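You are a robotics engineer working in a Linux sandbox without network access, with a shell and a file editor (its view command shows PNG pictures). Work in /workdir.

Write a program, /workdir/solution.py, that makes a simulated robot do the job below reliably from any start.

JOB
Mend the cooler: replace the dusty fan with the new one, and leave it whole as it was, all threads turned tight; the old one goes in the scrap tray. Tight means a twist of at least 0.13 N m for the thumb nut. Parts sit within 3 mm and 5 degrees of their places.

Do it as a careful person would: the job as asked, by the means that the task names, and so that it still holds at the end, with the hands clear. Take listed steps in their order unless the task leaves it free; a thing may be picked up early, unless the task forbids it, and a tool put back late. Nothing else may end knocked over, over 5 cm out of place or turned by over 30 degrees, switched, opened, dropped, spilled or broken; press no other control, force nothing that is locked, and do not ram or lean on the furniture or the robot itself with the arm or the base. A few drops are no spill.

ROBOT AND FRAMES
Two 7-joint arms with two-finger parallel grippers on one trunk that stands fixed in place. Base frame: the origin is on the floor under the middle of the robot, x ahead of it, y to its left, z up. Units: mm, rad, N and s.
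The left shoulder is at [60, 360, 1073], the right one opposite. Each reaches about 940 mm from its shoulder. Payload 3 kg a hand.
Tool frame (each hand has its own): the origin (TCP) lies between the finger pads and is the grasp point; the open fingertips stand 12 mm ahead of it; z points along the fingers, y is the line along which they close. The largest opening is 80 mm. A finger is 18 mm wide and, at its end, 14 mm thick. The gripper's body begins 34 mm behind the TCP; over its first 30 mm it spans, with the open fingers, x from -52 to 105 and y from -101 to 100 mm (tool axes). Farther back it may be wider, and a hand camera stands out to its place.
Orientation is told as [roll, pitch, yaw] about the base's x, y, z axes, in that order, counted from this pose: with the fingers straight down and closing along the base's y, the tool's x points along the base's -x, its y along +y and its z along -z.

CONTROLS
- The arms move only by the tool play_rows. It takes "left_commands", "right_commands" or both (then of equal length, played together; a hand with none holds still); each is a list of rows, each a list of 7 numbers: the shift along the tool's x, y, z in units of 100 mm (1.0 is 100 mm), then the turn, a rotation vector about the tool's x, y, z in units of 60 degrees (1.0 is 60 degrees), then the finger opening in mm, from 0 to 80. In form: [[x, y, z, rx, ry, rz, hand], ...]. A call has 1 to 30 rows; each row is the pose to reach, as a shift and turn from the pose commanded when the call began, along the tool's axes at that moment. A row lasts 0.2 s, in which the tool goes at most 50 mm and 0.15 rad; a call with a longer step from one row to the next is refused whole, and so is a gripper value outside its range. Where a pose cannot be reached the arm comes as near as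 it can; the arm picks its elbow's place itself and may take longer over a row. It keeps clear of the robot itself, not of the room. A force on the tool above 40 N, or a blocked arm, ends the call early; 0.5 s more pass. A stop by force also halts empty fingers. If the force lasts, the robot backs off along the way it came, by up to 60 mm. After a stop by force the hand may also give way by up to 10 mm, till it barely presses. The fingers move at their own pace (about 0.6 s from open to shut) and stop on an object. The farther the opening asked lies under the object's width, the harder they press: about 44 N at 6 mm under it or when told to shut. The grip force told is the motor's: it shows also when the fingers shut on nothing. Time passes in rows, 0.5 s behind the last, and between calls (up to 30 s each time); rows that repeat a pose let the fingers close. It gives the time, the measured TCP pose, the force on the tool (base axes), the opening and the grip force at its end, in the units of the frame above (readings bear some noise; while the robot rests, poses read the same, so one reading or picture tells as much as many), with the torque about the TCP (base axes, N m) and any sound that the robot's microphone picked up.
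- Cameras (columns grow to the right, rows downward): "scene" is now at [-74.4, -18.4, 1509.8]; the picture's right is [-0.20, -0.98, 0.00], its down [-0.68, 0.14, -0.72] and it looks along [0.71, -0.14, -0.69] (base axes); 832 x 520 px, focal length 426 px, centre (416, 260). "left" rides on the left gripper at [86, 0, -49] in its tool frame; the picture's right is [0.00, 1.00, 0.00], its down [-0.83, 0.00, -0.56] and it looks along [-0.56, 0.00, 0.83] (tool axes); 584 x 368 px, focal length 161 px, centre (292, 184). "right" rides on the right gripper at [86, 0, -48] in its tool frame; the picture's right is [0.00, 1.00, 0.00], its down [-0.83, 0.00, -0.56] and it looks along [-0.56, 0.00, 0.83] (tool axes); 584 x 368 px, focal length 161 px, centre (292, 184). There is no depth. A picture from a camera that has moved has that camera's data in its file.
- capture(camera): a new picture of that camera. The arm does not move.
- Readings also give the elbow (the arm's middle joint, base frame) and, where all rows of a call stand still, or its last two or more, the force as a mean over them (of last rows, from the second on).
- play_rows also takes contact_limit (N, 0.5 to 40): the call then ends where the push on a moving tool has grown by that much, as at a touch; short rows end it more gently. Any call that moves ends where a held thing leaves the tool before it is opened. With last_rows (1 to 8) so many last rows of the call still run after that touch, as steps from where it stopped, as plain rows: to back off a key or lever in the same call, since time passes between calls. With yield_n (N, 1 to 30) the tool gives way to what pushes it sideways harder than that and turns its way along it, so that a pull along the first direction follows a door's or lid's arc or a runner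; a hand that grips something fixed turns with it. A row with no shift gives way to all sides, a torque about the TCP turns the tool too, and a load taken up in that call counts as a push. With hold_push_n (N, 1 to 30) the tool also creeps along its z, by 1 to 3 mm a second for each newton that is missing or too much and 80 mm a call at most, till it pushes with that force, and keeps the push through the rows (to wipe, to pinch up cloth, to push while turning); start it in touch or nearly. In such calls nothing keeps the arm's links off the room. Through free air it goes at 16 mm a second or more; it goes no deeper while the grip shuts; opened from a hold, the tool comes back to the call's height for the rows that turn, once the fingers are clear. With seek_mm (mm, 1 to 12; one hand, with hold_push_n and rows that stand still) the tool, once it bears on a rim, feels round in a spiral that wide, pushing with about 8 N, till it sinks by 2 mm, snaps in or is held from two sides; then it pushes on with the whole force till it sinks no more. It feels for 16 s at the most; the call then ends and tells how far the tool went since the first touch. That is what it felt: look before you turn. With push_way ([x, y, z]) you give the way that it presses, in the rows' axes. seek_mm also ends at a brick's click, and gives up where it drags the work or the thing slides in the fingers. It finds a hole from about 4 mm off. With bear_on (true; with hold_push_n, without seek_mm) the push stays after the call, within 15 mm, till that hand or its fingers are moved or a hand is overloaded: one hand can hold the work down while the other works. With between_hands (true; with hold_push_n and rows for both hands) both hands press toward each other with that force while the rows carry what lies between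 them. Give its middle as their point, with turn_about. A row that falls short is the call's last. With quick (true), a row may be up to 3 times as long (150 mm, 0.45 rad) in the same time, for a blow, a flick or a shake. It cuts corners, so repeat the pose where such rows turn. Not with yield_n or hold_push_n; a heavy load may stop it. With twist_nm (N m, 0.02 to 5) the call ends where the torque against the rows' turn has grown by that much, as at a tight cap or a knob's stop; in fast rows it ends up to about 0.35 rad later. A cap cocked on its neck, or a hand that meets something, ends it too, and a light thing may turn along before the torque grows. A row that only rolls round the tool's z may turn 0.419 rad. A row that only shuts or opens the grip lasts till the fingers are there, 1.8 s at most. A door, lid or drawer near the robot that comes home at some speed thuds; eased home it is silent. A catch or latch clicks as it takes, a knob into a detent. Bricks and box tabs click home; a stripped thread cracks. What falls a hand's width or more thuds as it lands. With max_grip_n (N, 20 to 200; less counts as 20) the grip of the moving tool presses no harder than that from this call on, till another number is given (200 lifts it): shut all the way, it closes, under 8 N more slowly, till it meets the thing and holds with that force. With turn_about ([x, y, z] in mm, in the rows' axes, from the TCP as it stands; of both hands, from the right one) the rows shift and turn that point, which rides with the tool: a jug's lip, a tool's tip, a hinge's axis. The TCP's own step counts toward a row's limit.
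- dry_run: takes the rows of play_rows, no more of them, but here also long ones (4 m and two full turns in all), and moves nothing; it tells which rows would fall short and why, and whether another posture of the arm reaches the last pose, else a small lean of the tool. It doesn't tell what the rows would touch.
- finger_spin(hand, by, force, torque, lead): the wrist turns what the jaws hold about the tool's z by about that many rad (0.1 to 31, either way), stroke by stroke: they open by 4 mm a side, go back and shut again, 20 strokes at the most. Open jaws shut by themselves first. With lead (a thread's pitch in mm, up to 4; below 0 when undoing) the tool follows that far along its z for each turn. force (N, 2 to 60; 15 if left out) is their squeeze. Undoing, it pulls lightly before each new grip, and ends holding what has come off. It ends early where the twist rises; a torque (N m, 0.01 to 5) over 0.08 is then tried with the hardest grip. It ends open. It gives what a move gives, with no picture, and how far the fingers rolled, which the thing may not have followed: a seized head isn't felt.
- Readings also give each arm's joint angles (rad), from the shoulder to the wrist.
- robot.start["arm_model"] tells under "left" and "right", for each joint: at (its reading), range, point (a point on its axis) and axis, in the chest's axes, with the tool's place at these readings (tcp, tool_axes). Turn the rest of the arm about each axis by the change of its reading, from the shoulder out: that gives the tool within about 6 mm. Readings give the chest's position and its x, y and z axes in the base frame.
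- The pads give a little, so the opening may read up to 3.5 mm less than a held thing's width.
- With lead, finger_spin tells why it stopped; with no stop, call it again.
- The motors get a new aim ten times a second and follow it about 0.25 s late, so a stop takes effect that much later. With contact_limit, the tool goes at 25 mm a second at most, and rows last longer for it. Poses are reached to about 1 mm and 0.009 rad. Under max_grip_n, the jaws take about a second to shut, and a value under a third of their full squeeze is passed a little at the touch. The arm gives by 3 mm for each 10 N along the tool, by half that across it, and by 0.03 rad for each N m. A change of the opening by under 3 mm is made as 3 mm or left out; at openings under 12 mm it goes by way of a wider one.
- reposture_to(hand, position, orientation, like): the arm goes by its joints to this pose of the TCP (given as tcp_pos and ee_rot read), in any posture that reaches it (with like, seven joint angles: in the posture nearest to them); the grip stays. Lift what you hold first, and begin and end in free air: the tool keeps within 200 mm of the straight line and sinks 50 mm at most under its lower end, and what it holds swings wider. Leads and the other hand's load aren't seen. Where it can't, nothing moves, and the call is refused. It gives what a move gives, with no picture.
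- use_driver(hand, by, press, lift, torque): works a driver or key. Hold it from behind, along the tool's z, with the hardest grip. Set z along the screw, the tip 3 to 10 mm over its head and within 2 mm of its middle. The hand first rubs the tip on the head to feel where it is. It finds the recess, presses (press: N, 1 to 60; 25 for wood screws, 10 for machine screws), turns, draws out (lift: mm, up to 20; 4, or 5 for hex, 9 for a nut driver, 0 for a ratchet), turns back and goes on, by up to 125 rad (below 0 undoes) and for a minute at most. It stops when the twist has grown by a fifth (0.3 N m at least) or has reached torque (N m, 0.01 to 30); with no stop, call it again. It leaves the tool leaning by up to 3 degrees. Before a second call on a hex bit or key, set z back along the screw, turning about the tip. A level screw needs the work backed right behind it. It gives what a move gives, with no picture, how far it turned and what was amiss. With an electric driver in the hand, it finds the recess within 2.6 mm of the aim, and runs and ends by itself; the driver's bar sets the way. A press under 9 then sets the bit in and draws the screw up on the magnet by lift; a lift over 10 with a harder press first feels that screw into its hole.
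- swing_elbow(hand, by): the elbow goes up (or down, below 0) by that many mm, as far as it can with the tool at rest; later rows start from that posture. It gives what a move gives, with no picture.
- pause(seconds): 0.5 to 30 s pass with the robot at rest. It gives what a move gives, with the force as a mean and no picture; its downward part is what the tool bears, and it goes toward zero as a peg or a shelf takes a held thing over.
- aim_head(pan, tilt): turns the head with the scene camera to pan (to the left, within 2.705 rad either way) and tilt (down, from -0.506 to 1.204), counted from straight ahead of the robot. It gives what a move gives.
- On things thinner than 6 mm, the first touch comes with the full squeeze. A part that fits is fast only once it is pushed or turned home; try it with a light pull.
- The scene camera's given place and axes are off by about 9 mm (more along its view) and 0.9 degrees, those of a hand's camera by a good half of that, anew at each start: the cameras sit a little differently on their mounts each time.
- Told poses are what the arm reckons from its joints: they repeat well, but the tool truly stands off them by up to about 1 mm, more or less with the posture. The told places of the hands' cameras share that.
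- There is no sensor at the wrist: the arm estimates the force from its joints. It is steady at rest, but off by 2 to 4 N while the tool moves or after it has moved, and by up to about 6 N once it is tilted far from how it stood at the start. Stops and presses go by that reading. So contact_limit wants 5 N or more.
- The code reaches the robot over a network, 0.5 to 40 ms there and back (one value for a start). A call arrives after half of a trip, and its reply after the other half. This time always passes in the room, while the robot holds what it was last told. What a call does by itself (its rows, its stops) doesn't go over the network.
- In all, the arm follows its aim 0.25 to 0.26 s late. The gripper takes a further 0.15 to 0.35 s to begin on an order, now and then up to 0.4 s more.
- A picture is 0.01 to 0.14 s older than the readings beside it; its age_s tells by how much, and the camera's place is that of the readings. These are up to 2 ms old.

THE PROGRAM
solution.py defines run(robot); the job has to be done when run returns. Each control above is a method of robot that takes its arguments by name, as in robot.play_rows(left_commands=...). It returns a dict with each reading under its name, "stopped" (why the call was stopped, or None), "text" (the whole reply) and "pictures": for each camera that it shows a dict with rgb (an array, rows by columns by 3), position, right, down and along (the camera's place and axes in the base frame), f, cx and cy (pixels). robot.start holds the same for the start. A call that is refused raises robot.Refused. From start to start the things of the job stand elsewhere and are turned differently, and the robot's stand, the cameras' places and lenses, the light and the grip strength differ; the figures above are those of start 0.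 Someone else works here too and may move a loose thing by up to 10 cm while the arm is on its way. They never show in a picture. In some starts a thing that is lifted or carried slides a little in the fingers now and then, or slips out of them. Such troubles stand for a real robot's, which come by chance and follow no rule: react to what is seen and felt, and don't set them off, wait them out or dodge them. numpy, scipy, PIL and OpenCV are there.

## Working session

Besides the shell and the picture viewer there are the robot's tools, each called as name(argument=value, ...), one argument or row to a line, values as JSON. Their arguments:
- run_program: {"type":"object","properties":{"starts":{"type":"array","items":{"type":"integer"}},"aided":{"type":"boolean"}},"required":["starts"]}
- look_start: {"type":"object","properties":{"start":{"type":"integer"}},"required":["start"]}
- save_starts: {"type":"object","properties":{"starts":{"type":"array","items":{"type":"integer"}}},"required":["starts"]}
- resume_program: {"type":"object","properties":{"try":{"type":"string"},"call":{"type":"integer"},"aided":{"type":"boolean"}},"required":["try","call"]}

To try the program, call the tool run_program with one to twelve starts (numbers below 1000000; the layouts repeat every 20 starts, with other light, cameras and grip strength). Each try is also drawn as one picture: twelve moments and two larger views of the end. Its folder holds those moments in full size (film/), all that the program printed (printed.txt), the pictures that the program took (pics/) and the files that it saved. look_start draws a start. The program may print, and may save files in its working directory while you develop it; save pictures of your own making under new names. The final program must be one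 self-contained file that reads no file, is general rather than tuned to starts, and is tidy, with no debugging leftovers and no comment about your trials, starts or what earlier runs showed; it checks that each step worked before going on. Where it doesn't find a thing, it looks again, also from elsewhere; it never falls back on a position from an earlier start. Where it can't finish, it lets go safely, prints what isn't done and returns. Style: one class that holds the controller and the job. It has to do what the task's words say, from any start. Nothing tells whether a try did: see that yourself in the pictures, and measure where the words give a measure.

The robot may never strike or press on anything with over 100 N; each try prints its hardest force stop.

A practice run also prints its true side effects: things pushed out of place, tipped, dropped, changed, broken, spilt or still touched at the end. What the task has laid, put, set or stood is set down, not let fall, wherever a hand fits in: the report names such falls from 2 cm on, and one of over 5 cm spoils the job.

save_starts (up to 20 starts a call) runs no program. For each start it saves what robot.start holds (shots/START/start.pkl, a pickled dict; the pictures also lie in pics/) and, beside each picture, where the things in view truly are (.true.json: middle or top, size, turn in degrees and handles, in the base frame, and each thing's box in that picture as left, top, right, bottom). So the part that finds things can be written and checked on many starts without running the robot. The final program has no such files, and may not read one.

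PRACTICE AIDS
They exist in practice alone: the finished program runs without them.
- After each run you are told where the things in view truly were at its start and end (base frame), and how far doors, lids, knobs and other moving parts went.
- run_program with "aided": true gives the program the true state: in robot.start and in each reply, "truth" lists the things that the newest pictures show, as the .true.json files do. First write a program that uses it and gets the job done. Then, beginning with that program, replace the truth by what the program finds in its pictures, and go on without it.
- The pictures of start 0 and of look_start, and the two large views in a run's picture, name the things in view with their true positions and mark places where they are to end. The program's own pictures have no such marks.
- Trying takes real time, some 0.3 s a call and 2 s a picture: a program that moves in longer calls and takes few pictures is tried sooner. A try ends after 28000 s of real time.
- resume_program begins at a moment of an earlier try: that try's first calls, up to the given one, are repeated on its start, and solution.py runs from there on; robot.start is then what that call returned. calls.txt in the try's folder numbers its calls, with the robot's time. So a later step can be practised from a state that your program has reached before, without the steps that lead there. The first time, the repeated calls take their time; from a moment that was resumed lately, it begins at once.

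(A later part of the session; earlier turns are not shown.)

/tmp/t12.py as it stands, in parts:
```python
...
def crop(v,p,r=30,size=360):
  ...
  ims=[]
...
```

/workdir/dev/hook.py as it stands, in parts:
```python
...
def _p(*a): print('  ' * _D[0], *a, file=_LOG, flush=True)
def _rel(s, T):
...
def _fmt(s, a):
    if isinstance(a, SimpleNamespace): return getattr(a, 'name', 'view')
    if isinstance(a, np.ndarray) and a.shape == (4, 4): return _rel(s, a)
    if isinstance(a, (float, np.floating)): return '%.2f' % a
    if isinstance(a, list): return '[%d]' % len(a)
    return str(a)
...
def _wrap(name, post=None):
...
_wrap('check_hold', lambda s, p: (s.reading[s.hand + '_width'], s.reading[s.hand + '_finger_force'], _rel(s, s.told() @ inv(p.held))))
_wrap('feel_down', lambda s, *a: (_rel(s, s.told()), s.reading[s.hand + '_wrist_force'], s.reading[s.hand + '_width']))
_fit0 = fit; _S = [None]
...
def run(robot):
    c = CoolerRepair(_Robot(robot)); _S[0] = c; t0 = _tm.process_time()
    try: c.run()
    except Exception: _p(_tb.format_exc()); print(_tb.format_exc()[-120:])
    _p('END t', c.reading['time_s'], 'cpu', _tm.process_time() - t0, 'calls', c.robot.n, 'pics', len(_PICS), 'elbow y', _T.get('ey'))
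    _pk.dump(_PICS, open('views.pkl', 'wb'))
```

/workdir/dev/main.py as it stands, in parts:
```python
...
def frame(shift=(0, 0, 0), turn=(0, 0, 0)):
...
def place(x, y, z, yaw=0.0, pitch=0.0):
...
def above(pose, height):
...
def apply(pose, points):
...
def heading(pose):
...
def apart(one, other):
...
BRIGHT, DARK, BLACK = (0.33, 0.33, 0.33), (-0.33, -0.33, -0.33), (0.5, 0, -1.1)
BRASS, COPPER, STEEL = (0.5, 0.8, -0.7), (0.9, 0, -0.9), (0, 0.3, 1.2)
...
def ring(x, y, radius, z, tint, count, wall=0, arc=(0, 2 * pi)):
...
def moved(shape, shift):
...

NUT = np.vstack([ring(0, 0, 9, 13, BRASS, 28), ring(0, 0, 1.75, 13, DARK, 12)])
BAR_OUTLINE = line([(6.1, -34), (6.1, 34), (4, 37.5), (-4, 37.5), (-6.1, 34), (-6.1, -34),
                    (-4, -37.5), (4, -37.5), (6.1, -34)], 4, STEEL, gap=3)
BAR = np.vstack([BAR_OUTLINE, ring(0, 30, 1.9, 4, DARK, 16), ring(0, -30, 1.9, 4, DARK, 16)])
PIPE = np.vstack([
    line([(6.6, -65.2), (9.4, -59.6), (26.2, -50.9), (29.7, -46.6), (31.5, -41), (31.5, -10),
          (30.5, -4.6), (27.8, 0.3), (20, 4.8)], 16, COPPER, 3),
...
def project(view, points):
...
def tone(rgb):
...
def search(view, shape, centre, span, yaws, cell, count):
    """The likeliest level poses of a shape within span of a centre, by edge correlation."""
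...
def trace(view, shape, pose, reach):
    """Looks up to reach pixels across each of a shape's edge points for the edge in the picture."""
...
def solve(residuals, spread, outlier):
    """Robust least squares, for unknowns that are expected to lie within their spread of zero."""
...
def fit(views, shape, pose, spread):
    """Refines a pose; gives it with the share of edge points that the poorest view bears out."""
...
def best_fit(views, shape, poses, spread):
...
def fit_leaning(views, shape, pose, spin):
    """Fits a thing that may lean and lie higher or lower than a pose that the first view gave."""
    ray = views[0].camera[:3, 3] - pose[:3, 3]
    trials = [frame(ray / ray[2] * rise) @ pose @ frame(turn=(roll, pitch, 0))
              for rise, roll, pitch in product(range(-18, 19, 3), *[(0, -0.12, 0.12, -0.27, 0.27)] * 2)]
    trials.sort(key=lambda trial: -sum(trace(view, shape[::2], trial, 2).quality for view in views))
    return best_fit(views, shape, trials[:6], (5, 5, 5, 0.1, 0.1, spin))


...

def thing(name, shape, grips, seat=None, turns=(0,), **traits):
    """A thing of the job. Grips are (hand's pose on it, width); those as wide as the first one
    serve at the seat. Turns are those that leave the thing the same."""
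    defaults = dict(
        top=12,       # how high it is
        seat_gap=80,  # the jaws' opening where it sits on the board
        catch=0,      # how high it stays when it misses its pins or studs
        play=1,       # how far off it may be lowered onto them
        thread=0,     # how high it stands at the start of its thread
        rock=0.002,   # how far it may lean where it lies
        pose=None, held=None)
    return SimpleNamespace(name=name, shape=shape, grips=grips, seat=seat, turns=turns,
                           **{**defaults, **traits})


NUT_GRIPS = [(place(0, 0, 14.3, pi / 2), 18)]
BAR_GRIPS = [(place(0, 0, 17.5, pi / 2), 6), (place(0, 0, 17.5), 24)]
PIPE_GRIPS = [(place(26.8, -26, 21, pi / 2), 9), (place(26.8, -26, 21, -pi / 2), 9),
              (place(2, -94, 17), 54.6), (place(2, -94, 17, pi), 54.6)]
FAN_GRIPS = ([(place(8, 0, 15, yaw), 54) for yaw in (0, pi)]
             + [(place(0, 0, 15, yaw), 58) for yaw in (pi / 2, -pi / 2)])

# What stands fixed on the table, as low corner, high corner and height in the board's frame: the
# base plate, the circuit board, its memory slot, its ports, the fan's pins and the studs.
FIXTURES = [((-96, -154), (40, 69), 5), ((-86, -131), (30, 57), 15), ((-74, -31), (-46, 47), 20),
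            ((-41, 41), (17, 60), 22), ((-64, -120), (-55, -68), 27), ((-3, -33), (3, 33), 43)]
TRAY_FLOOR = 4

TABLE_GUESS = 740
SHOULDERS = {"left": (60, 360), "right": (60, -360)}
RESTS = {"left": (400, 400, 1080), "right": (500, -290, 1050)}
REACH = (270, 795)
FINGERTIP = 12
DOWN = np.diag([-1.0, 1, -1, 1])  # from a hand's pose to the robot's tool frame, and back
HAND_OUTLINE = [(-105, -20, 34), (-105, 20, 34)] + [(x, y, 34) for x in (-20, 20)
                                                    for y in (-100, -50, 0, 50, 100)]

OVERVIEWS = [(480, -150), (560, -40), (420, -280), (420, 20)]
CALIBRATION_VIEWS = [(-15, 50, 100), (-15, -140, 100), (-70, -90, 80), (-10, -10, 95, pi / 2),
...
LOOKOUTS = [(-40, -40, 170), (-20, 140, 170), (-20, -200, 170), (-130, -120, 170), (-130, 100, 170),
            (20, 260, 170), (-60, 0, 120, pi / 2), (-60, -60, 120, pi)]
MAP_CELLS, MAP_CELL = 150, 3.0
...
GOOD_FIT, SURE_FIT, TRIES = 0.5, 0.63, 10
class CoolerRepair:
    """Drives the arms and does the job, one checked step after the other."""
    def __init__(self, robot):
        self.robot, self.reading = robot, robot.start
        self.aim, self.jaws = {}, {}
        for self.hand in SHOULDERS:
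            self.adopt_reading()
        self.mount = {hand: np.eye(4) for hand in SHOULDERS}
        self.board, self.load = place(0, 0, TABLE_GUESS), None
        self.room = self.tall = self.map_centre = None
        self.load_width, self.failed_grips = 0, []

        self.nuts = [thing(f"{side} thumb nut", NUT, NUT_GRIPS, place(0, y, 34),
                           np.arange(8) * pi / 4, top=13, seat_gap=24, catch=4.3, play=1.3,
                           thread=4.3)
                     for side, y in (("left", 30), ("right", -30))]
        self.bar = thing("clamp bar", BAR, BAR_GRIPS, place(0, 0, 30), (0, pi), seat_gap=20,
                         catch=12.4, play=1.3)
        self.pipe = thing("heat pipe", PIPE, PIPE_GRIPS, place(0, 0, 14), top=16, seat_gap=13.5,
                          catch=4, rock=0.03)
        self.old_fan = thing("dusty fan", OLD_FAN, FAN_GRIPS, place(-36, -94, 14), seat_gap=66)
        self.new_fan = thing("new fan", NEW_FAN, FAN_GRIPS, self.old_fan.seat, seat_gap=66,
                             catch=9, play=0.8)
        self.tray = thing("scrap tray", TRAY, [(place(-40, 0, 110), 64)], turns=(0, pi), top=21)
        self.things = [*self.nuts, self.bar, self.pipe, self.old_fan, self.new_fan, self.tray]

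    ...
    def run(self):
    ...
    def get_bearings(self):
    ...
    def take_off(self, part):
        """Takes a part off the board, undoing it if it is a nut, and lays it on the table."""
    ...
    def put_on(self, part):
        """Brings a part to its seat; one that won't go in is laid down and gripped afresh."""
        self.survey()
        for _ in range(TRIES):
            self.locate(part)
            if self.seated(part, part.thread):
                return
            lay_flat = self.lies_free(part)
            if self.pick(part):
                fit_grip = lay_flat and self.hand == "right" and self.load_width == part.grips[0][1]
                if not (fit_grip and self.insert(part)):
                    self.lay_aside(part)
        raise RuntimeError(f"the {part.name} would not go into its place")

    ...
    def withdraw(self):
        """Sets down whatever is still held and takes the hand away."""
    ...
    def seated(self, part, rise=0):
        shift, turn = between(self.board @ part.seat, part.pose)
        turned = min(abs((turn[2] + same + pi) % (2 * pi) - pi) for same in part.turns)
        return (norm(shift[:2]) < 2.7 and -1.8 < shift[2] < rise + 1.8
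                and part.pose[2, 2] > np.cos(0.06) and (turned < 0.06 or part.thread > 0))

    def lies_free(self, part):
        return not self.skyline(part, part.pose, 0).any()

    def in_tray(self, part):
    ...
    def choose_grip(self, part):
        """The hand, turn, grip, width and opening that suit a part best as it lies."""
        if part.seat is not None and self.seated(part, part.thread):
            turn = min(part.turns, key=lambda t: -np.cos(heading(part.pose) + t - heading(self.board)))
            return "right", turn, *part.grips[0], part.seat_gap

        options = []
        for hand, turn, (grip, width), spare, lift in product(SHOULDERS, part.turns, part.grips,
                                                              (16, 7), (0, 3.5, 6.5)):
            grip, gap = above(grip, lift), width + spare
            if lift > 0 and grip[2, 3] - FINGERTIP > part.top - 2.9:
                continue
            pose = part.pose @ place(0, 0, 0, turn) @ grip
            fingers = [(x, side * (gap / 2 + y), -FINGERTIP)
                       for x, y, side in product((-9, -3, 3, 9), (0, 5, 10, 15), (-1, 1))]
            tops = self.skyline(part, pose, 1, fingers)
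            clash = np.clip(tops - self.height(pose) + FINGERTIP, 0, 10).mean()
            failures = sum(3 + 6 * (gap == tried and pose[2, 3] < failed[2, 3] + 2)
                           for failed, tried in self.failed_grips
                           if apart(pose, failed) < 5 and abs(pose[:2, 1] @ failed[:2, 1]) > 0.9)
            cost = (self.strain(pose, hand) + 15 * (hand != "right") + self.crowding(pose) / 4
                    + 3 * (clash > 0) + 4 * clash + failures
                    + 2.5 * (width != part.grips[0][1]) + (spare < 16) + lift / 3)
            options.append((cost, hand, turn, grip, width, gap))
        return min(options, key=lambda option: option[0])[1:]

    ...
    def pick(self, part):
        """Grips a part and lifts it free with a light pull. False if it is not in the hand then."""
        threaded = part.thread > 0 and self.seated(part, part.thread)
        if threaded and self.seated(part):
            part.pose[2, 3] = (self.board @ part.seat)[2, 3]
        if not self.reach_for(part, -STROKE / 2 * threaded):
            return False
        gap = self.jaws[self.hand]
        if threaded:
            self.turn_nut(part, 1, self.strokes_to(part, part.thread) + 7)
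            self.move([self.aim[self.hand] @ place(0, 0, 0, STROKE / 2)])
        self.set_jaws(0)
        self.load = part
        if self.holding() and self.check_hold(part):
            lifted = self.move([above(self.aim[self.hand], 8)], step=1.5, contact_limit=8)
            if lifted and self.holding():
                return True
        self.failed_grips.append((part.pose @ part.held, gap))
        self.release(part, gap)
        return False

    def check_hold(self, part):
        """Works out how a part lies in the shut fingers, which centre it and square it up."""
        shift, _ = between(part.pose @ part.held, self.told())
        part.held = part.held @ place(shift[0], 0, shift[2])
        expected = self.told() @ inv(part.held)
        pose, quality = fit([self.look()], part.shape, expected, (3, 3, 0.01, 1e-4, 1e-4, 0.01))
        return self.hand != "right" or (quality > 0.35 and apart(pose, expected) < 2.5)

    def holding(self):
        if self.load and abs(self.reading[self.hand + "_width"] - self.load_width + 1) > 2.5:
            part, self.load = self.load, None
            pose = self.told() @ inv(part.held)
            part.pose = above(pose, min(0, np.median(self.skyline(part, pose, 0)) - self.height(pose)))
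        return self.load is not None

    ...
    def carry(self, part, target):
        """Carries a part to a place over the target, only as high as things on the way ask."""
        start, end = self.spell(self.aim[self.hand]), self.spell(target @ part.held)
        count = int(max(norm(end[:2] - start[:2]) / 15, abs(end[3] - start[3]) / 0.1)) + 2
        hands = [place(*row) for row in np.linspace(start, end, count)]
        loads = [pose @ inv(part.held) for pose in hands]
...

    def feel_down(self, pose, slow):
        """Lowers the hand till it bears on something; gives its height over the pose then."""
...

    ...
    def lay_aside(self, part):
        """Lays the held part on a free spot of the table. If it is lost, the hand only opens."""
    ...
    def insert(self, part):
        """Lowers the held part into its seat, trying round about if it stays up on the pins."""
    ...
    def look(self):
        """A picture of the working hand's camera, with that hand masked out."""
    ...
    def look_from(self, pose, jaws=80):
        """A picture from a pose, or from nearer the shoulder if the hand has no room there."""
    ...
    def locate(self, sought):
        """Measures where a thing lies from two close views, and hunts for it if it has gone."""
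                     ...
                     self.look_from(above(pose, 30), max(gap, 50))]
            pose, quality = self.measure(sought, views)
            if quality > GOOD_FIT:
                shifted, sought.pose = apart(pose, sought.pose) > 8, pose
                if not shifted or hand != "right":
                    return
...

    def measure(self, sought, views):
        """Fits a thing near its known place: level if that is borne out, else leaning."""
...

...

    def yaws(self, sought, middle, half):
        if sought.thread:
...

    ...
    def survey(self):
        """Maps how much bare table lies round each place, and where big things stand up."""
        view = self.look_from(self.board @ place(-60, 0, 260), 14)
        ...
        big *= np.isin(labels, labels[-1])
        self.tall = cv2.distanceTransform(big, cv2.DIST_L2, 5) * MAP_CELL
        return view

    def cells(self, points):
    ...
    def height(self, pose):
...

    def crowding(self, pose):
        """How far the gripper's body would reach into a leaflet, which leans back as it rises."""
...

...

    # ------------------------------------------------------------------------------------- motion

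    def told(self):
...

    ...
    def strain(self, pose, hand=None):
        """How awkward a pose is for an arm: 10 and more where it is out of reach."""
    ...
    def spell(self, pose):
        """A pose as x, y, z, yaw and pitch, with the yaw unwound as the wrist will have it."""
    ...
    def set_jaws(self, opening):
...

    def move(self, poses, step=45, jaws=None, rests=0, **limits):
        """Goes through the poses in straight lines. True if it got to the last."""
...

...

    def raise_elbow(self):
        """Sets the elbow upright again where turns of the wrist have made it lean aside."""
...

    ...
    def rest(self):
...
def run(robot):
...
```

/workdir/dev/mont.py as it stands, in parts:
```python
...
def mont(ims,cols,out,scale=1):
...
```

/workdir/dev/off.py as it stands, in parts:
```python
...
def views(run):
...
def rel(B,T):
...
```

```bash
cd /workdir && cat > /tmp/p1.py <<'E'
s=open('/workdir/dev/main.py').read()
def rep(a,b,n=1):
    global s
    assert s.count(a)==n,(s.count(a),a)
    s=s.replace(a,b)
def between(a,b,new):
    global s
    i=s.index(a); j=s.index(b,i); s=s[:i]+new+s[j:]

rep('''NUT = np.vstack([ring(0, 0, 9, 13, BRASS, 28), ring(0, 0, 1.75, 13, DARK, 12)])
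''','''NUT = np.vstack([ring(0, 0, 9, 13, BRASS, 28), ring(0, 0, 1.75, 13, DARK, 12)])
UPENDED_NUT = np.vstack([moved(NUT[:28], (0, 0, -2.5)), NUT[28:]])
LYING_NUT = np.array([(x, radius * np.cos(angle), radius * np.sin(angle))  # its collar towards +x
                      for x, radius in ((-5.25, 9), (5.25, 9), (7.75, 4.3))
                      for angle in np.arange(24) * pi / 12])
''')

rep('''    trials = [frame(ray / ray[2] * rise) @ pose @ frame(turn=(roll, pitch, 0))
              for rise, roll, pitch in product(range(-18, 19, 3), *[(0, -0.12, 0.12, -0.27, 0.27)] * 2)]
    trials.sort(key=lambda trial: -sum(trace(view, shape[::2], trial, 2).quality for view in views))
    return best_fit(views, shape, trials[:6], (5, 5, 5, 0.1, 0.1, spin))
''','''    leans = (0, -0.12, 0.12, -0.27, 0.27)
    trials = [frame(ray / ray[2] * rise) @ pose @ frame(turn=(roll, pitch, 0))
              for rise, roll, pitch in product(range(-18, 19, 3), leans, leans)]
    trials.sort(key=lambda trial: -sum(trace(view, shape[::2], trial, 2).quality for view in views))
    return best_fit(views, shape, trials[:6], (5, 5, 5, 0.1, 0.1, spin))


def brass_patches(view):
    """The outlines of all that has the colour of a nut."""
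    tones = tone(cv2.resize(view.rgb, None, fx=3, fy=3)) - np.median(tone(view.rgb), (0, 1))
    red, green, blue = cv2.split(cv2.GaussianBlur(tones, (0, 0), 1.5))
    brass = cv2.morphologyEx(np.uint8(green - blue - abs(red - green) > 0.2), cv2.MORPH_OPEN,
                             np.ones((9, 9)))
    outlines, _ = cv2.findContours(brass, cv2.RETR_EXTERNAL, cv2.CHAIN_APPROX_NONE)
    return [np.float32(outline[:, 0] - 1) / 3 for outline in outlines]


def fit_lying_nut(views, middle):
    """Fits a nut on its side to the extents of the brass patches nearest to a point."""
    ways, extents, fits = ring(0, 0, 1, 0, BRASS, 32)[:, :2].T, [], []
    for view in views:
        pixel = project(view, middle)
        patch = min(brass_patches(view), key=lambda outline: norm(outline.mean(0) - pixel),
                    default=pixel[None])
        extents.append((patch @ ways).max(0))

    def residuals(x):
        hull = apply(pose @ place(*x[:5]), LYING_NUT)
        return np.concatenate([(project(view, hull) @ ways).max(0) + x[5] - extent
                               for view, extent in zip(views, extents)])

    for yaw in np.arange(8) * pi / 4:
        pose = place(*middle, yaw)
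        for outlier in (10, 0.7):
            step = solve(residuals, (10, 10, 10, 0.5, 0.05, 0.1), outlier)
            quality, pose = np.mean(1 / (1 + residuals(step) ** 2)), pose @ place(*step[:5])
        fits.append((above(place(*pose[:3, 3], heading(pose)), -9), quality))
    return max(fits, key=lambda result: result[1])
''')

between('def thing(name','# What stands fixed','''def thing(name, shape, grips, seat=None, turns=(0,), **traits):
    """A thing of the job. Grips are (hand's pose on it, width); those as wide as the first one
    serve at the seat. Turns are those that leave the thing the same."""
    defaults = dict(
        top=12,       # how high it is
        seat_gap=80,  # the jaws' opening where it sits on the board
        catch=0,      # how high it stays when it misses its pins or studs
        play=1,       # how far off it may be lowered onto them
        thread=0,     # how high it stands at the start of its thread
        rock=0.002,   # how far it may lean where it lies
        tumbled=False, pose=None, held=None)
    return SimpleNamespace(name=name, shape=shape, grips=grips, seat=seat, turns=turns,
                           **{**defaults, **traits})


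BAR_GRIPS = [(place(0, 0, 17.5, pi / 2), 6), (place(0, 0, 17.5), 24)]
PIPE_GRIPS = [(place(26.8, -26, 21, pi / 2), 9), (place(26.8, -26, 21, -pi / 2), 9),
              (place(2, -94, 17), 54.6), (place(2, -94, 17, pi), 54.6)]
FAN_GRIPS = ([(place(8, 0, 15, yaw), 54) for yaw in (0, pi)]
             + [(place(0, 0, 15, yaw), 58) for yaw in (pi / 2, -pi / 2)])

# A tumbled nut is taken by its round sides and set down with the hand pitched as in TIPPING. It
# then topples from its head onto its side, or from its side onto its foot.
ALL_ROUND = np.arange(8) * pi / 4
UPRIGHT = dict(tumbled=False, turns=ALL_ROUND, grips=[(place(0, 0, 14.3, pi / 2), 18)])
UPENDED = dict(tumbled=True, turns=ALL_ROUND, grips=[(place(-3.4, 0, 15.4, 0, -0.44), 18)])
LYING = dict(tumbled=True, turns=(0,), grips=[(place(0, 0, 17), 18)]
             + [(place(1.2, 0, 17, yaw), 13) for yaw in (pi / 2, -pi / 2)])
TIPPING = place(5.7, 0, 16, 0, pi / 4)

''')

between('HAND_OUTLINE =','OVERVIEWS','''HAND_HULL = np.array([(x, y, 46) for x in (-105, 52) for y in (-25, 25)]
                     + [(x, y, 34) for x in (-28, 28) for y in range(-100, 101, 50)])

''')
rep('self.room = self.tall = self.map_centre = None','self.room = self.wall = self.map_centre = None')
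rep('''        self.nuts = [thing(f"{side} thumb nut", NUT, NUT_GRIPS, place(0, y, 34),
                           np.arange(8) * pi / 4, top=13, seat_gap=24, catch=4.3, play=1.3,
                           thread=4.3)
''','''        self.nuts = [thing(f"{side} thumb nut", NUT, seat=place(0, y, 34), top=13, seat_gap=24,
                           catch=4.3, play=1.3, thread=4.3, **UPRIGHT)
''')
rep('''(0, pi), seat_gap=20,
                         catch=12.4''','''(0, pi), top=13,
                         seat_gap=20, catch=12.4''')
rep('''            lay_flat = self.lies_free(part)
''','''            lay_flat = self.lies_free(part) and not part.tumbled
''')
rep('''        return (norm(shift[:2]) < 2.7 and -1.8 < shift[2] < rise + 1.8
''','''        return (norm(shift[:2]) < 2.7 and -1.8 < shift[2] < rise + 1.8 and not part.tumbled
''')
between('            if lift > 0 and grip','            failures = sum','''            if lift > 0 and (part.tumbled or grip[2, 3] - FINGERTIP > part.top - 2.9):
                continue
            pose = part.pose @ place(0, 0, 0, turn) @ grip
            fingers = [(x, side * (gap / 2 + y), -FINGERTIP)
                       for x, y, side in product((-9, -3, 3, 9), (0, 5, 10, 15), (-1, 1))]
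            clash = sum(np.clip(-self.clearance(part, apply(pose, points), 1), 0, 10).mean()
                        for points in (fingers, HAND_HULL))
''')
rep('''        self.load = part
        if self.holding() and self.check_hold(part):
            lifted = self.move([above(self.aim[self.hand], 8)], step=1.5, contact_limit=8)
            if lifted and self.holding():
                return True
''','''        self.load = part
        if self.holding() and (part.tumbled or self.check_hold(part)):
            lifted = self.move([above(self.aim[self.hand], 8)], step=1.5, contact_limit=8)
            if lifted and self.holding():
                if part.tumbled and self.load_width == part.grips[0][1]:
                    part.held = TIPPING
                return True
''')
rep('''        pose, quality = fit([self.look()], part.shape, expected, (3, 3, 0.01, 1e-4, 1e-4, 0.01))
        return self.hand != "right" or (quality > 0.35 and apart(pose, expected) < 2.5)
''','''        shape = BAR_OUTLINE if part is self.bar and self.seated(part) else part.shape
        pose, quality = fit([self.look()], shape, expected, (3, 3, 0.01, 1e-4, 1e-4, 0.01))
        return self.hand != "right" or (quality > 0.35 and apart(pose, expected) < 2.5)

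    def check_slide(self, part):
        """Looks whether the held part has slid towards the fingertips, and allows for that."""
        expected = self.told() @ inv(part.held)
        pose, quality = best_fit([self.look()], part.shape,
                                 [above(expected, -slide) for slide in range(0, 11, 2)],
                                 (0.1, 0.3, 1, 1e-4, 1e-4, 0.003))
        slide = expected[2, 3] - pose[2, 3]
        if quality > GOOD_FIT and slide > 2:
            part.held = above(part.held, slide)
''')
rep('''            part.pose = above(pose, min(0, np.median(self.skyline(part, pose, 0)) - self.height(pose)))
''','''            pose = place(*pose[:3, 3], heading(pose))
            fall = np.median(self.clearance(part, footprint(part, pose), 0))
            part.pose = above(pose, -max(0, fall))
''')
rep('''        return not self.skyline(part, part.pose, 0).any()
''','''        return not self.skyline(part, footprint(part, part.pose), 0).any()
''')
rep('''BAR_GRIPS = [''','''def footprint(part, pose):
    return apply(pose, part.shape[:, :3] * (1, 1, 0))


BAR_GRIPS = [''')
between('        start, end = self.spell(self.aim[self.hand]), self.spell(target','    def feel_down','''        hull = np.vstack([footprint(part, inv(part.held)), HAND_HULL])
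        hands = self.sweep(self.route(self.aim[self.hand], target @ part.held, hull), 15)
        needs = [pose[2, 3] + 10 - self.clearance(part, apply(pose, hull), 20, floor=16).min()
                 for pose in hands]
        path = [above(pose, max(needs[max(0, k - 1):k + 2]) - pose[2, 3])
                for k, pose in enumerate(hands)]
        arrived = self.move(path, step=20)
        if self.holding() and arrived and not part.tumbled:
            self.check_slide(part)
        return self.holding() and arrived

''')
rep('''            pose, quality = self.measure(sought, views)
            if quality > GOOD_FIT:
                shifted, sought.pose = apart(pose, sought.pose) > 8, pose
''','''            pose, quality = self.measure(sought, sought.shape, sought.pose, views)
            if sought.thread:
                pose, quality = self.examine_nut(sought, pose, quality, views)
            if quality > GOOD_FIT:
                shifted, sought.pose = apart(pose, sought.pose) > 8, pose
''')
between('    def measure(self','    def yaws','''    def measure(self, sought, shape, near, views):
        """Fits a thing near a pose: level if that is borne out, else leaning."""
        edges, level = shape, place(*near[:3, 3], heading(near))
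        spread = [5, 5, 2, sought.rock, sought.rock, 1e-4 if sought.thread else 0.1]
        if sought is self.bar and self.seated(sought):
            # The studs fill the bar's holes, and without these its height can't be told.
            edges, spread[2], level[2, 3] = BAR_OUTLINE, 0.01, (self.board @ sought.seat)[2, 3]
        yaws = self.yaws(sought, heading(level), 0.3)
        found = search(views[0], edges, level[:3, 3], 12, yaws, 1, 1)[0]
        pose, quality = best_fit(views, edges, [level, found], spread)
        if quality < SURE_FIT:
            leaning, leaning_quality = fit_leaning(views, shape, found, spread[5])
            if leaning_quality > max(SURE_FIT, quality + 0.08):
                return leaning, leaning_quality
        return pose, quality

    def examine_nut(self, nut, pose, quality, views):
        """Unless a nut clearly stands upright, tells from one more view which way up it is."""
        fits = [(pose, quality, UPRIGHT)]
        on_stud = any(apart(pose, self.board @ other.seat) < 3 for other in self.nuts)
        if quality < (GOOD_FIT if on_stud else 0.8):
            overhead = place(*nut.pose[:3, 3], heading(self.aim["right"])) @ place(86, 0, 65)
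            lying, share = fit_lying_nut(views + [self.look_from(overhead, 50)],
                                         above(nut.pose, 9)[:3, 3])
            if apart(lying, nut.pose) < 25 and -5 < self.height(lying) < 45:
                fits += [(lying, share * (share > 0.7), LYING),
                         (*self.measure(nut, NUT, above(lying, 2), views), UPRIGHT),
                         (*self.measure(nut, UPENDED_NUT, above(lying, 3), views), UPENDED)]
        pose, quality, posture = max(fits, key=lambda result: result[1])
        if quality > GOOD_FIT:
            vars(nut).update(posture)
        return pose, quality

    def hunt(self, sought, view, ruled_out=()):
        """Looks for a thing in a picture, then from one lookout after the other."""
        near, span = (self.board, 330) if sought.pose is None else (sought.pose, 130)
        lookouts = sorted((self.board @ place(*spot) for spot in LOOKOUTS),
                          key=lambda pose: apart(pose, near))
        best = (None, 0)
        for count, lookout in enumerate([None] + lookouts):
            if lookout is not None:
                view, near, span = self.look_from(lookout), lookout, 200
            finds = (self.spot_nuts(sought, view) if sought.thread
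                     else self.spot_edges(sought, view, near, span))
            best = max([best] + [find for find in finds
                                 if all(apart(find[0], other) > 12 for other in ruled_out)],
                       key=lambda find: find[1])
            if best[1] > max(0.75 - 0.05 * count, 0.55):
                sought.pose = best[0]
                return
        raise RuntimeError(f"the {sought.name} is not in sight")

    def spot_edges(self, sought, view, near, span):
        """Where a thing may lie in a view, on the table or on the board, and how well it fits."""
        for z in (0, 14, 26):
            for pose in search(view, sought.shape, (*near[:2, 3], self.board[2, 3] + z), span,
                               self.yaws(sought, 0, pi), max(1.5, span / 130), 3):
                yield fit([view], sought.shape, pose, (5, 5, 0.1, 0.002, 0.002, 0.1))

    def spot_nuts(self, nut, view):
        """Where brass of a nut's size lies in a view, other than at the second nut."""
        twin, = (above(other.pose, 7)[:3, 3] for other in self.nuts if other is not nut)
        for outline in brass_patches(view):
            slope = np.r_[(outline.mean(0) - view.centre) / view.focal, 1]
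            ray, eye = view.camera[:3, :3] @ slope / norm(slope), view.camera[:3, 3]
            distance = (self.board[2, 3] + 9 - eye[2]) / min(ray[2], -0.1)
            area = cv2.contourArea(outline) * (distance / view.focal) ** 2 / norm(slope) ** 3
            pose = place(*(eye + distance * ray)[:2], self.board[2, 3])
            if (120 < area < 600 and norm(np.cross(twin - eye, ray)) > 10
                    and self.crowding(pose, [(0, 0, 0)]) < 15):
                yield pose, 1 - apart(pose, nut.pose) / 1000

''')
rep('''        self.tall = cv2.distanceTransform(big, cv2.DIST_L2, 5) * MAP_CELL
''','''        big = cv2.dilate(big, np.ones((1, 9)))
        rows = np.where(big.any(0), big.argmax(0), 3 * MAP_CELLS)
        self.wall = self.map_centre[0] + (rows - MAP_CELLS) * MAP_CELL
''')
rep('''"""Maps how much bare table lies round each place, and where big things stand up."""''',
    '''"""Maps how much bare table lies round each place, and where big things rise behind."""''')
between('    def crowding','    # ------------------------------------------------------------------------------------- motion','''    def crowding(self, pose, hull=HAND_HULL):
        """How far the gripper's body would reach into a leaflet, which leans back as it rises."""
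        if self.wall is None:
            return 0
        points = apply(pose, hull)
        depths = points[:, 0] - self.wall[self.cells(points)[1]]
        return max(0, (depths - 0.35 * (points[:, 2] - self.board[2, 3])).max())

    def skyline(self, part, points, margin):
        """The height of the known things near each of the points, leaving out one part."""
        blocks = [(self.board, *fixture) for fixture in FIXTURES]
        blocks += [(other.pose, other.shape[:, :2].min(0), other.shape[:, :2].max(0),
                    self.height(other.pose) + other.top)
                   for other in self.things if other is not part and other.pose is not None]
        tops = np.zeros(len(points))
        for origin, low, high, top in blocks:
            local = apply(inv(origin), points)[:, :2]
            near = ((local + margin > low) & (local - margin < high)).all(1)
            tops = np.maximum(tops, near * top)
        return tops

    def clearance(self, part, points, margin, floor=0):
        tops = np.maximum(self.skyline(part, points, margin), floor)
        return points[:, 2] - self.board[2, 3] - tops

    def free_spot(self, part, tried):
        """A nearby place on the bare table with room for the held part and the hand."""
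        now = self.told() @ inv(part.held)
        yaw = pi / 2 - heading(part.held) if part.tumbled else heading(now)
        level = place(0, 0, self.board[2, 3], yaw)
        fingers = [(x, side * (self.load_width / 2 + 18), 0) for x in (-9, 9) for side in (-1, 1)]
        body = apply(level @ part.held, HAND_HULL)
        outline = np.vstack([footprint(part, level)[::3], apply(level @ part.held, fingers),
                             body[body[:, 2] < level[2, 3] + 25]])
        steps = np.arange(-400, 401, 10)
        spots = np.stack(np.meshgrid(steps, steps), -1).reshape(-1, 2) + self.map_centre
        room = self.room[self.cells(spots[:, None] + outline[:, :2])].min(1)
        reach = norm(spots + (level @ part.held)[:2, 3] - SHOULDERS["right"], axis=1)
        cost = (norm(spots - now[:2, 3], axis=1) - 6 * np.minimum(room, 22 + 20 * part.tumbled)
                + 3 * np.maximum(0, abs(reach - 530) - 180))
        for k in np.argsort(cost):
            spot = frame((*spots[k], 0)) @ level
            hand = spot @ part.held
            if (room[k] > 6 and self.strain(hand) < 10 and reach[k] < REACH[1] - 20
                    and hand[1, 3] > SHOULDERS["right"][1] + 30 and self.crowding(hand) == 0
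                    and not self.skyline(part, footprint(part, spot), 15).any()
                    and self.clearance(part, apply(hand, HAND_HULL), 25).min() > 5
                    and all(apart(spot, other) > 50 for other in tried)):
                return spot
        raise RuntimeError(f"the table has no room for the {part.name}")

''')
between('    def move(self','    def raise_elbow','''    def sweep(self, corners, step):
        """Poses a step or a short turn apart, on straight lines through the corners."""
        rows = [self.spell(corners[0])]
        for end in map(self.spell, corners[1:]):
            way = end - rows[-1]
            count = int(np.ceil(max(norm(way[:3]) / step, norm(way[3:]) / 0.13) - 1e-3))
            rows += list(np.linspace(rows[-1], end, count + 1)[1:])
        return [place(*row) for row in rows]

    def route(self, start, end, hull=HAND_HULL):
        """The corners of a way between two poses, drawn back where it would brush a leaflet."""
        routes = []
        for back in range(0, 200, 20):
            limit = max(start[0, 3], end[0, 3]) - back
            bends = [frame((min(0, limit - pose[0, 3]), 0, 0)) @ pose for pose in (start, end)]
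            depths = [self.crowding(pose, hull) for pose in self.sweep([start, *bends, end], 15)]
            routes.append((max(depths), back, [start, *bends, end]))
            if max(depths) <= max(depths[0], depths[-1]):
                break
        return min(routes)[2]

    def move(self, poses, step=45, jaws=None, rests=0, **limits):
        """Goes through the poses in straight lines. True if it got to the last."""
        rows = self.sweep([self.aim[self.hand], *poses], step)
        steps = [(row, self.jaws[self.hand] if jaws is None else jaws)
                 for row in (rows[1:] or rows) + rows[-1:] * rests]
        return all(self.play(steps[k:k + 30], **limits) for k in range(0, len(steps), 30))

    def travel(self, pose, jaws):
        """Takes the empty hand to a pose by way of a safe height, and lets it come to rest."""
        for safe in (70, 130):
            start = self.aim[self.hand]
            if safe > 70 or apart(start, pose) > 8 or np.cos(heading(start) - heading(pose)) < 0.7:
                ends = [above(end, max(0, safe - self.height(end))) for end in (start, pose)]
                if not self.move(self.route(*ends), jaws=jaws) and self.reading["stopped"]:
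                    continue
                self.raise_elbow()
            if self.move([pose], jaws=jaws, rests=2) or not self.reading["stopped"]:
                return
        raise RuntimeError("the arm met something on its way")

''')
open('/workdir/dev/main.py','w').write(s)
E
python /tmp/p1.py && python -m pyflakes dev/main.py 2>&1 | head; awk 'length>100{print FILENAME": "FNR": "length}' dev/main.py; grep -n "tall\|HAND_OUTLINE\|NUT_GRIPS" dev/main.py dev/hook.py
```

```text
python3.13: No module named pyflakes
dev/main.py: 152: 102
dev/main.py: 168: 102
dev/main.py: 498: 103
dev/main.py: 755: 102
dev/main.py: 1047: 101
```

```bash
cd /workdir && sed -i 's/place(-3.4, 0, 15.4, 0, -0.44)/place(-3.4, 0, 16.2, 0, -0.44)/' dev/main.py && python - <<'E'
s=open('/workdir/dev/hook.py').read()
s=s.replace("_wrap('feel_down'","""_wrap('examine_nut', lambda s, p, *a: ('up' if not p.tumbled else 'lying' if len(p.turns) == 1 else 'upended'))
_wrap('check_slide', lambda s, p: 'held z %.1f' % p.held[2, 3])
_lying0 = fit_lying_nut
def fit_lying_nut(views, middle):
    r = _lying0(views, middle); _p('lying', [v.n for v in views], _rel(_S[0], r[0]), 'q %.2f' % r[1]); return r
_route0 = CoolerRepair.route
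def _route(s, a, b, *h):
    r = _route0(s, a, b, *h); back = max(a[0, 3] - r[1][0, 3], b[0, 3] - r[2][0, 3]); d = max(s.crowding(p, *h) for p in s.sweep(r, 15))
    if back > 0 or d > 0: _p('!! route back %.0f depth %.0f' % (back, d), _rel(s, a), _rel(s, b))
    return r
CoolerRepair.route = _route
_wrap('feel_down'""")
s=s.replace("    if isinstance(a, list): return","    if isinstance(a, tuple): return ' '.join(_fmt(s, x) for x in a)\n    if isinstance(a, list): return")
s=s.replace("    try: c.run()\n","    try: TEST(c) if 'TEST' in globals() else c.run()\n")
open('/workdir/dev/hook.py','w').write(s)
open('/workdir/dev/test_nut.py','w').write('''
def TEST(c):
    c.get_bearings(); nut = c.nuts[0]; c.take_off(nut); R = _RNG
    for k in range(7):
        c.survey(); c.locate(nut)
        if not c.pick(nut): continue
        over = k % 3 == 2
        x, y = (R.uniform(-70, -20), R.uniform(-50, 50)) if over else (R.uniform(-60, 40), R.uniform(85, 130))
        pose = c.board @ place(x, y, R.uniform(45, 60) if over else R.uniform(32, 50), R.uniform(0.3, 2.8), np.radians(R.uniform(45, 62)))
        c.move([above(c.aim[c.hand], 70), above(pose, 30), pose]); c.set_jaws(40); c.set_jaws(40); c.load = None
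        nut.pose = place(*pose[:2, 3], c.board[2, 3] + 14 * over); c.move([above(pose, 40)])
        _p('!! DROP', k, _rel(c, pose)); flip = k % 3 == 1
        try:
            for n in range(8):
                c.locate(nut)
                if not nut.tumbled and c.lies_free(nut): _p('!! STANDS after', n); break
                if flip and nut.tumbled and len(nut.turns) == 1 and c.strain(nut.pose @ place(0, 0, 0, pi)) < 10:
                    flip = False; nut.pose = nut.pose @ place(0, 0, 0, pi); _p('!! FLIP'); nut.grips = [(place(0, 0, 17, 0, -.4) @ place(0, 0, 0), 18)] if 0 else nut.grips
                if c.pick(nut): c.lay_aside(nut)
            else: _p('!! NOT STANDING'); break
        except RuntimeError as e: _p('!! FAIL', e); break
    c.withdraw()
''')
E
cat > dev/mk.sh <<'E'
#!/bin/bash
cd /workdir; (cat dev/main.py; echo "INJECT = ${1:-0}"; cat dev/hook.py; [ -n "$2" ] && cat dev/$2.py) > solution.py; python -c "import ast;ast.parse(open('/workdir/solution.py').read())"
E
dev/mk.sh 0 test_nut
```

```text
(no output)
```

run_program(
  starts=[13,15],
  aided=true,
)

```text
start 13: the program ran to its end; ended at 318 s after 189 calls; force stops 0; side effects: none; picture: runs/023_start13/film.png
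truly, at the start (base frame, mm): new fan middle [580.0, -202.0, 746.0], turned -143.0 degrees; copper heat pipe middle [498.0, -131.0, 762.0], turned -90.0 degrees; clamp bar middle [490.0, -78.0, 777.0], turned -90.0 degrees; thumb nut middle [490.0, -48.0, 781.0], turned -90.0 degrees; thumb nut middle [490.0, -108.0, 781.0], turned -90.0 degrees; dusty fan middle [454.0, -172.0, 760.0], turned -90.0 degrees; scrap tray top [497.0, -345.0, 744.0], turned -90.0 degrees; plug block middle [487.0, 265.0, 750.0], turned -82.0 degrees; scrap tray middle [497.0, -345.0, 751.0], turned -90.0 degrees; rubber foot middle [417.0, 265.0, 746.0], turned -81.0 degrees; battery cover middle [437.0, 345.0, 750.0], turned 2.0 degrees; rubber foot middle [357.0, 265.0, 746.0], turned -95.0 degrees; leaflet middle [755.0, -259.0, 873.0], turned -87.0 degrees
truly, at the end (base frame, mm): new fan middle [580.0, -202.0, 746.0], turned -143.0 degrees; copper heat pipe middle [498.0, -131.0, 762.0], turned -90.0 degrees; clamp bar middle [490.0, -78.0, 777.0], turned -90.0 degrees; thumb nut middle [409.0, 74.0, 749.0], turned -179.0 degrees; thumb nut middle [490.0, -108.0, 781.0], turned -90.0 degrees; dusty fan middle [454.0, -172.0, 760.0], turned -90.0 degrees; scrap tray top [497.0, -345.0, 744.0], turned -90.0 degrees; scrap tray middle [497.0, -345.0, 751.0], turned -90.0 degrees; battery cover middle [437.0, 345.0, 750.0], turned 2.0 degrees; battery cell middle [345.0, 450.0, 753.0], turned -180.0 degrees; leaflet middle [755.0, -259.0, 873.0], turned -87.0 degrees; protection board middle [392.0, 550.0, 753.0], turned -90.0 degrees; rubber foot middle [417.0, 265.0, 746.0], turned -81.0 degrees; rubber foot middle [357.0, 265.0, 746.0], turned -95.0 degrees; plug block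 middle [487.0, 265.0, 750.0], turned -82.0 degrees; cell holder middle [353.0, 550.0, 745.0], turned -90.0 degrees

start 15: the program ran to its end; ended at 483 s after 314 calls; force stops 0; side effects: none; picture: runs/023_start15/film.png
truly, at the start (base frame, mm): new fan middle [623.0, -146.0, 746.0], turned 102.0 degrees; copper heat pipe middle [548.0, -181.0, 762.0], turned -90.0 degrees; clamp bar middle [540.0, -128.0, 777.0], turned -90.0 degrees; thumb nut middle [540.0, -98.0, 781.0], turned -90.0 degrees; thumb nut middle [540.0, -158.0, 781.0], turned -90.0 degrees; dusty fan middle [504.0, -222.0, 760.0], turned -90.0 degrees; scrap tray top [547.0, -395.0, 744.0], turned -90.0 degrees; rubber foot middle [407.0, 215.0, 746.0], turned -95.0 degrees; rubber foot middle [467.0, 215.0, 746.0], turned -81.0 degrees; plug block middle [537.0, 215.0, 750.0], turned -82.0 degrees; scrap tray middle [547.0, -395.0, 751.0], turned -90.0 degrees; battery cover middle [487.0, 295.0, 750.0], turned 2.0 degrees
truly, at the end (base frame, mm): new fan middle [623.0, -146.0, 746.0], turned 102.0 degrees; copper heat pipe middle [548.0, -181.0, 762.0], turned -90.0 degrees; clamp bar middle [540.0, -128.0, 777.0], turned -90.0 degrees; thumb nut middle [498.0, -125.0, 763.0], turned 92.0 degrees; thumb nut middle [540.0, -158.0, 781.0], turned -90.0 degrees; dusty fan middle [504.0, -222.0, 760.0], turned -90.0 degrees; scrap tray top [547.0, -395.0, 744.0], turned -90.0 degrees; scrap tray middle [547.0, -395.0, 751.0], turned -90.0 degrees; battery cell middle [395.0, 400.0, 753.0], turned 180.0 degrees; protection board middle [442.0, 500.0, 753.0], turned -90.0 degrees; cell holder middle [403.0, 500.0, 745.0], turned -90.0 degrees; battery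 cover middle [487.0, 295.0, 750.0], turned 2.0 degrees; rubber foot middle [407.0, 215.0, 746.0], turned -95.0 degrees; rubber foot middle [467.0, 215.0, 746.0], turned -81.0 degrees; leaflet middle [834.0, -293.0, 873.0], turned -97.0 degrees; plug block middle [537.0, 215.0, 750.0], turned -82.0 degrees
```

```bash
cd /workdir && cat > dev/ln.sh <<'E'
#!/bin/bash
grep -E "!!|lying|< examine|< hunt|< locate|feel_down -|< feel_down|False|Trace|Error" /workdir/runs/$1/log.txt | sed -E 's/^ *//; s/np.float64//g; s/, \(\[[^]]*-(29|30|31)\.[0-9], (39|4[01])\.[0-9]\], [^)]*\)//' | cut -c1-${2:-125}
E
chmod +x dev/ln.sh; dev/ln.sh 023_start13 | tail -n +7; echo; dev/ln.sh 023_start15 | tail -n +7 | head -70
```

```text
< locate  ('(0.3 109.9 -0.6 | 0.1 0.0 0.2)', [([1.4, 109.2, 5.3], 173.0, 0)])
< examine_nut (0.1 109.7 -0.1 | 0.1 0.0 0.0) 1.00 up
< locate  ('(0.1 109.7 -0.1 | 0.1 0.0 0.0)', [([1.4, 109.2, 5.3], 173.0, 0)])
!! DROP 0 (-33.0 109.2 37.8 | 0.0 47.3 27.7)
lying [22, 23, 24] (-99.1 114.0 -4.6 | 0.0 0.0 3.1) q 0.73
< examine_nut (-33.0 109.2 0.0 | 0.0 0.0 -0.1) 0.00 up
< hunt  ('(-97.0 112.1 0.0 | 0.0 0.0 -0.1)', [([-96.6, 113.2, 5.3], 211.0, 180)])
lying [25, 26, 27] (-98.6 113.7 -4.2 | 0.0 0.0 -7.1) q 0.68
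< examine_nut (-98.4 113.3 -0.6 | -0.0 0.0 0.0) 0.95 upended
< locate  ('(-98.4 113.3 -0.6 | -0.0 0.0 0.0)', [([-96.6, 113.2, 5.3], 211.0, 180)])
< feel_down 0.30 ('(-79.6 156.4 16.3 | 0.0 44.9 90.1)', [0.8, -0.1, 0.8], 16.3)
lying [28, 29, 30] (-80.1 150.7 -1.9 | 0.0 0.0 89.6) q 0.58
< examine_nut (-81.6 148.7 2.9 | 0.0 0.0 89.6) 0.42 upended
< hunt  ('(-81.0 151.4 0.0 | 0.0 0.0 -0.1)', [([-79.6, 151.2, 8.3], -89.0, 90)])
lying [31, 32, 33] (-80.1 150.6 -1.5 | 0.0 0.0 89.7) q 0.62
< examine_nut (-81.7 148.4 3.5 | 0.0 0.0 89.7) 0.40 upended
< hunt  ('(-4.3 491.9 0.0 | 0.0 0.0 -0.1)', [([-79.6, 151.2, 8.3], -89.0, 90)])
!! short 157 (-49.0 412.3 70.0 | 0.0 0.0 -0.1) (-40.5 407.9 70.1 | 0.1 0.0 -0.2) [1.087, 1.182, -0.056, 0.857, 0.059, 1.101, 
!! short 158 (-49.0 412.3 46.2 | 0.0 0.0 -0.1) (-41.4 408.0 68.1 | 0.1 0.0 -0.2) [1.087, 1.183, -0.056, 0.86, 0.059, 1.098, 1
lying [36, 37, 38] (-10.0 487.2 6.1 | 0.0 0.0 -89.3) q 0.22
< examine_nut (-16.0 482.0 14.8 | 0.0 0.0 -89.3) 0.23 upended
!! FAIL the left thumb nut is not in sight

< locate  ('(0.7 110.2 -0.1 | -0.0 0.0 -0.2)', [([0.8, 110.3, 5.7], 173.0, 0)])
< examine_nut (0.7 110.3 -0.6 | -0.0 0.1 -0.2) 0.90 up
< locate  ('(0.7 110.3 -0.6 | -0.0 0.1 -0.2)', [([0.8, 110.3, 5.7], 173.0, 0)])
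!! DROP 0 (-56.5 124.4 33.8 | -0.0 51.6 68.2)
< examine_nut (-60.2 110.2 -0.0 | 0.0 0.0 0.0) 0.82 up
< examine_nut (-60.2 110.4 0.0 | 0.0 0.0 0.0) 0.90 up
< locate  ('(-60.2 110.4 0.0 | 0.0 0.0 0.0)', [([-60.2, 110.3, 5.7], 51.0, 0)])
!! STANDS after 0
< examine_nut (-60.3 110.3 -0.1 | 0.0 0.0 0.0) 0.90 up
< locate  ('(-60.3 110.3 -0.1 | 0.0 0.0 0.0)', [([-60.2, 110.3, 5.7], 51.0, 0)])
!! short 131 (7.2 96.5 43.8 | 0.0 60.3 40.8) (4.3 95.5 70.4 | 0.4 58.7 42.6) [0.686, 1.377, -0.15, 0.565, 0.01, 2.22, -0.164]
!! short 134 (7.2 96.5 83.8 | 0.0 60.3 40.8) (4.7 95.3 72.5 | 0.4 59.0 42.2) [0.674, 1.415, -0.134, 0.49, 0.003, 2.264, -0.15
!! DROP 1 (7.2 96.5 43.8 | 0.0 60.3 40.8)
< examine_nut (-8.4 82.0 0.2 | -0.0 0.0 -0.0) 0.97 up
< examine_nut (-8.4 82.3 -0.4 | 0.0 0.0 -0.0) 0.95 up
< locate  ('(-8.4 82.3 -0.4 | 0.0 0.0 -0.0)', [([-9.2, 82.3, 5.7], 20.0, 0)])
!! STANDS after 0
< examine_nut (-8.3 82.3 -0.4 | -0.0 0.0 -0.0) 0.97 up
< locate  ('(-8.3 82.3 -0.4 | -0.0 0.0 -0.0)', [([-9.2, 82.3, 5.7], 20.0, 0)])
!! DROP 2 (-29.9 2.1 55.7 | -0.0 56.8 155.3)
lying [38, 39, 40] (-42.4 3.8 14.8 | 0.0 0.0 1.3) q 0.57
< examine_nut (-34.4 1.5 17.2 | 0.0 -0.0 0.0) 0.25 up
< hunt  ('(-38.3 3.7 0.0 | 0.0 0.0 0.0)', [([-42.2, 3.3, 22.7], 182.0, 90)])
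lying [41, 42, 43] (-41.5 3.5 14.4 | 0.0 0.0 -178.5) q 0.60
< examine_nut (-36.5 3.0 -1.8 | -0.0 -0.0 0.0) 0.35 up
< hunt  ('(-50.1 9.3 0.0 | 0.0 0.0 0.0)', [([-42.2, 3.3, 22.7], 182.0, 90)])
lying [47, 48, 49] (-42.5 3.8 12.1 | 0.0 0.0 0.7) q 0.64
< examine_nut (-43.1 3.9 13.6 | 0.1 -0.0 0.0) 0.38 up
< hunt  ('(-27.9 -3.1 0.0 | 0.0 0.0 0.0)', [([-42.2, 3.3, 22.7], 182.0, 90)])
lying [54, 55, 56] (-42.3 3.0 15.1 | 0.0 0.0 4.5) q 0.53
< examine_nut (-38.7 4.3 -0.1 | 0.0 0.0 0.0) 0.42 up
< hunt  ('(-27.2 13.9 0.0 | 0.0 0.0 0.0)', [([-42.2, 3.3, 22.7], 182.0, 90)])
lying [63, 64, 65] (-42.5 3.8 15.0 | 0.0 0.0 4.1) q 0.52
< examine_nut (-38.0 2.1 -1.7 | -0.0 0.0 -0.0) 0.30 up
< hunt  ('(-39.8 -15.5 0.0 | 0.0 0.0 0.0)', [([-42.2, 3.3, 22.7], 182.0, 90)])
lying [74, 75, 76] (-41.3 3.2 14.6 | 0.0 0.0 -176.6) q 0.53
< examine_nut (-37.0 -15.6 0.2 | 0.0 -0.0 0.0) 0.25 up
!! FAIL the left thumb nut is not in sight
```

```bash
cd /workdir && cat > /tmp/a5.py <<'E'
import sys; sys.path.insert(0,'/workdir/dev'); sys.path.insert(0,'/tmp')
from off import *
from t12 import crop
def show(vs,pose,hull=LYING_NUT,r=24):
    ims=[]
    for v in vs:
        p=apply(inv(v.board)@pose,(0,0,9)); im=crop(v,p,r,220); c=project(v,apply(v.board,[p]))[0]; z=220/2/r
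        for q in brass_patches(v): cv2.polylines(im,[((q-c)*z+110).round().astype(np.int32)],True,(0,255,0))
        for q in project(v,apply(above(pose,9),hull)): cv2.circle(im,tuple(((q-c)*z+110).round().astype(int).tolist()),1,(255,0,255),-1)
        ims.append(im)
    return ims
if __name__=='__main__':
  ims=[]
  for run,p,ids in (('023_start13',(-80,151,9),[[28,29,30],[31,32,33]]),('023_start15',(-42,3,23),[[38,39,40],[41,42,43],[54,55,56]]),('023_start13',(-98,113,9),[[25,26,27]])):
    V=views(run); B=V[-1].board
    for idx in ids:
        vs=[V[i] for i in idx]; pose,q=fit_lying_nut(vs,apply(B,p)); print(rel(B,pose),q); ims+=show(vs,pose)
  mont(ims,6,'/workdir/v/a3.png')
E
python /tmp/a5.py
```

```text
(-80.13 150.66 -1.87 | 0.0 0.0 89.6) 0.5844653657830884
(-80.12 150.56 -1.48 | 0.0 0.0 89.6) 0.6235757518540991
(-42.40 3.85 14.77 | 0.0 0.0 1.3) 0.5675196506321013
(-41.53 3.49 14.44 | 0.0 0.0 -178.6) 0.5993254331313277
(-42.28 3.02 15.09 | 0.0 0.0 4.8) 0.5298222535406798
(-98.57 113.68 -4.25 | 0.0 0.0 -7.1) 0.6754570263575909
```

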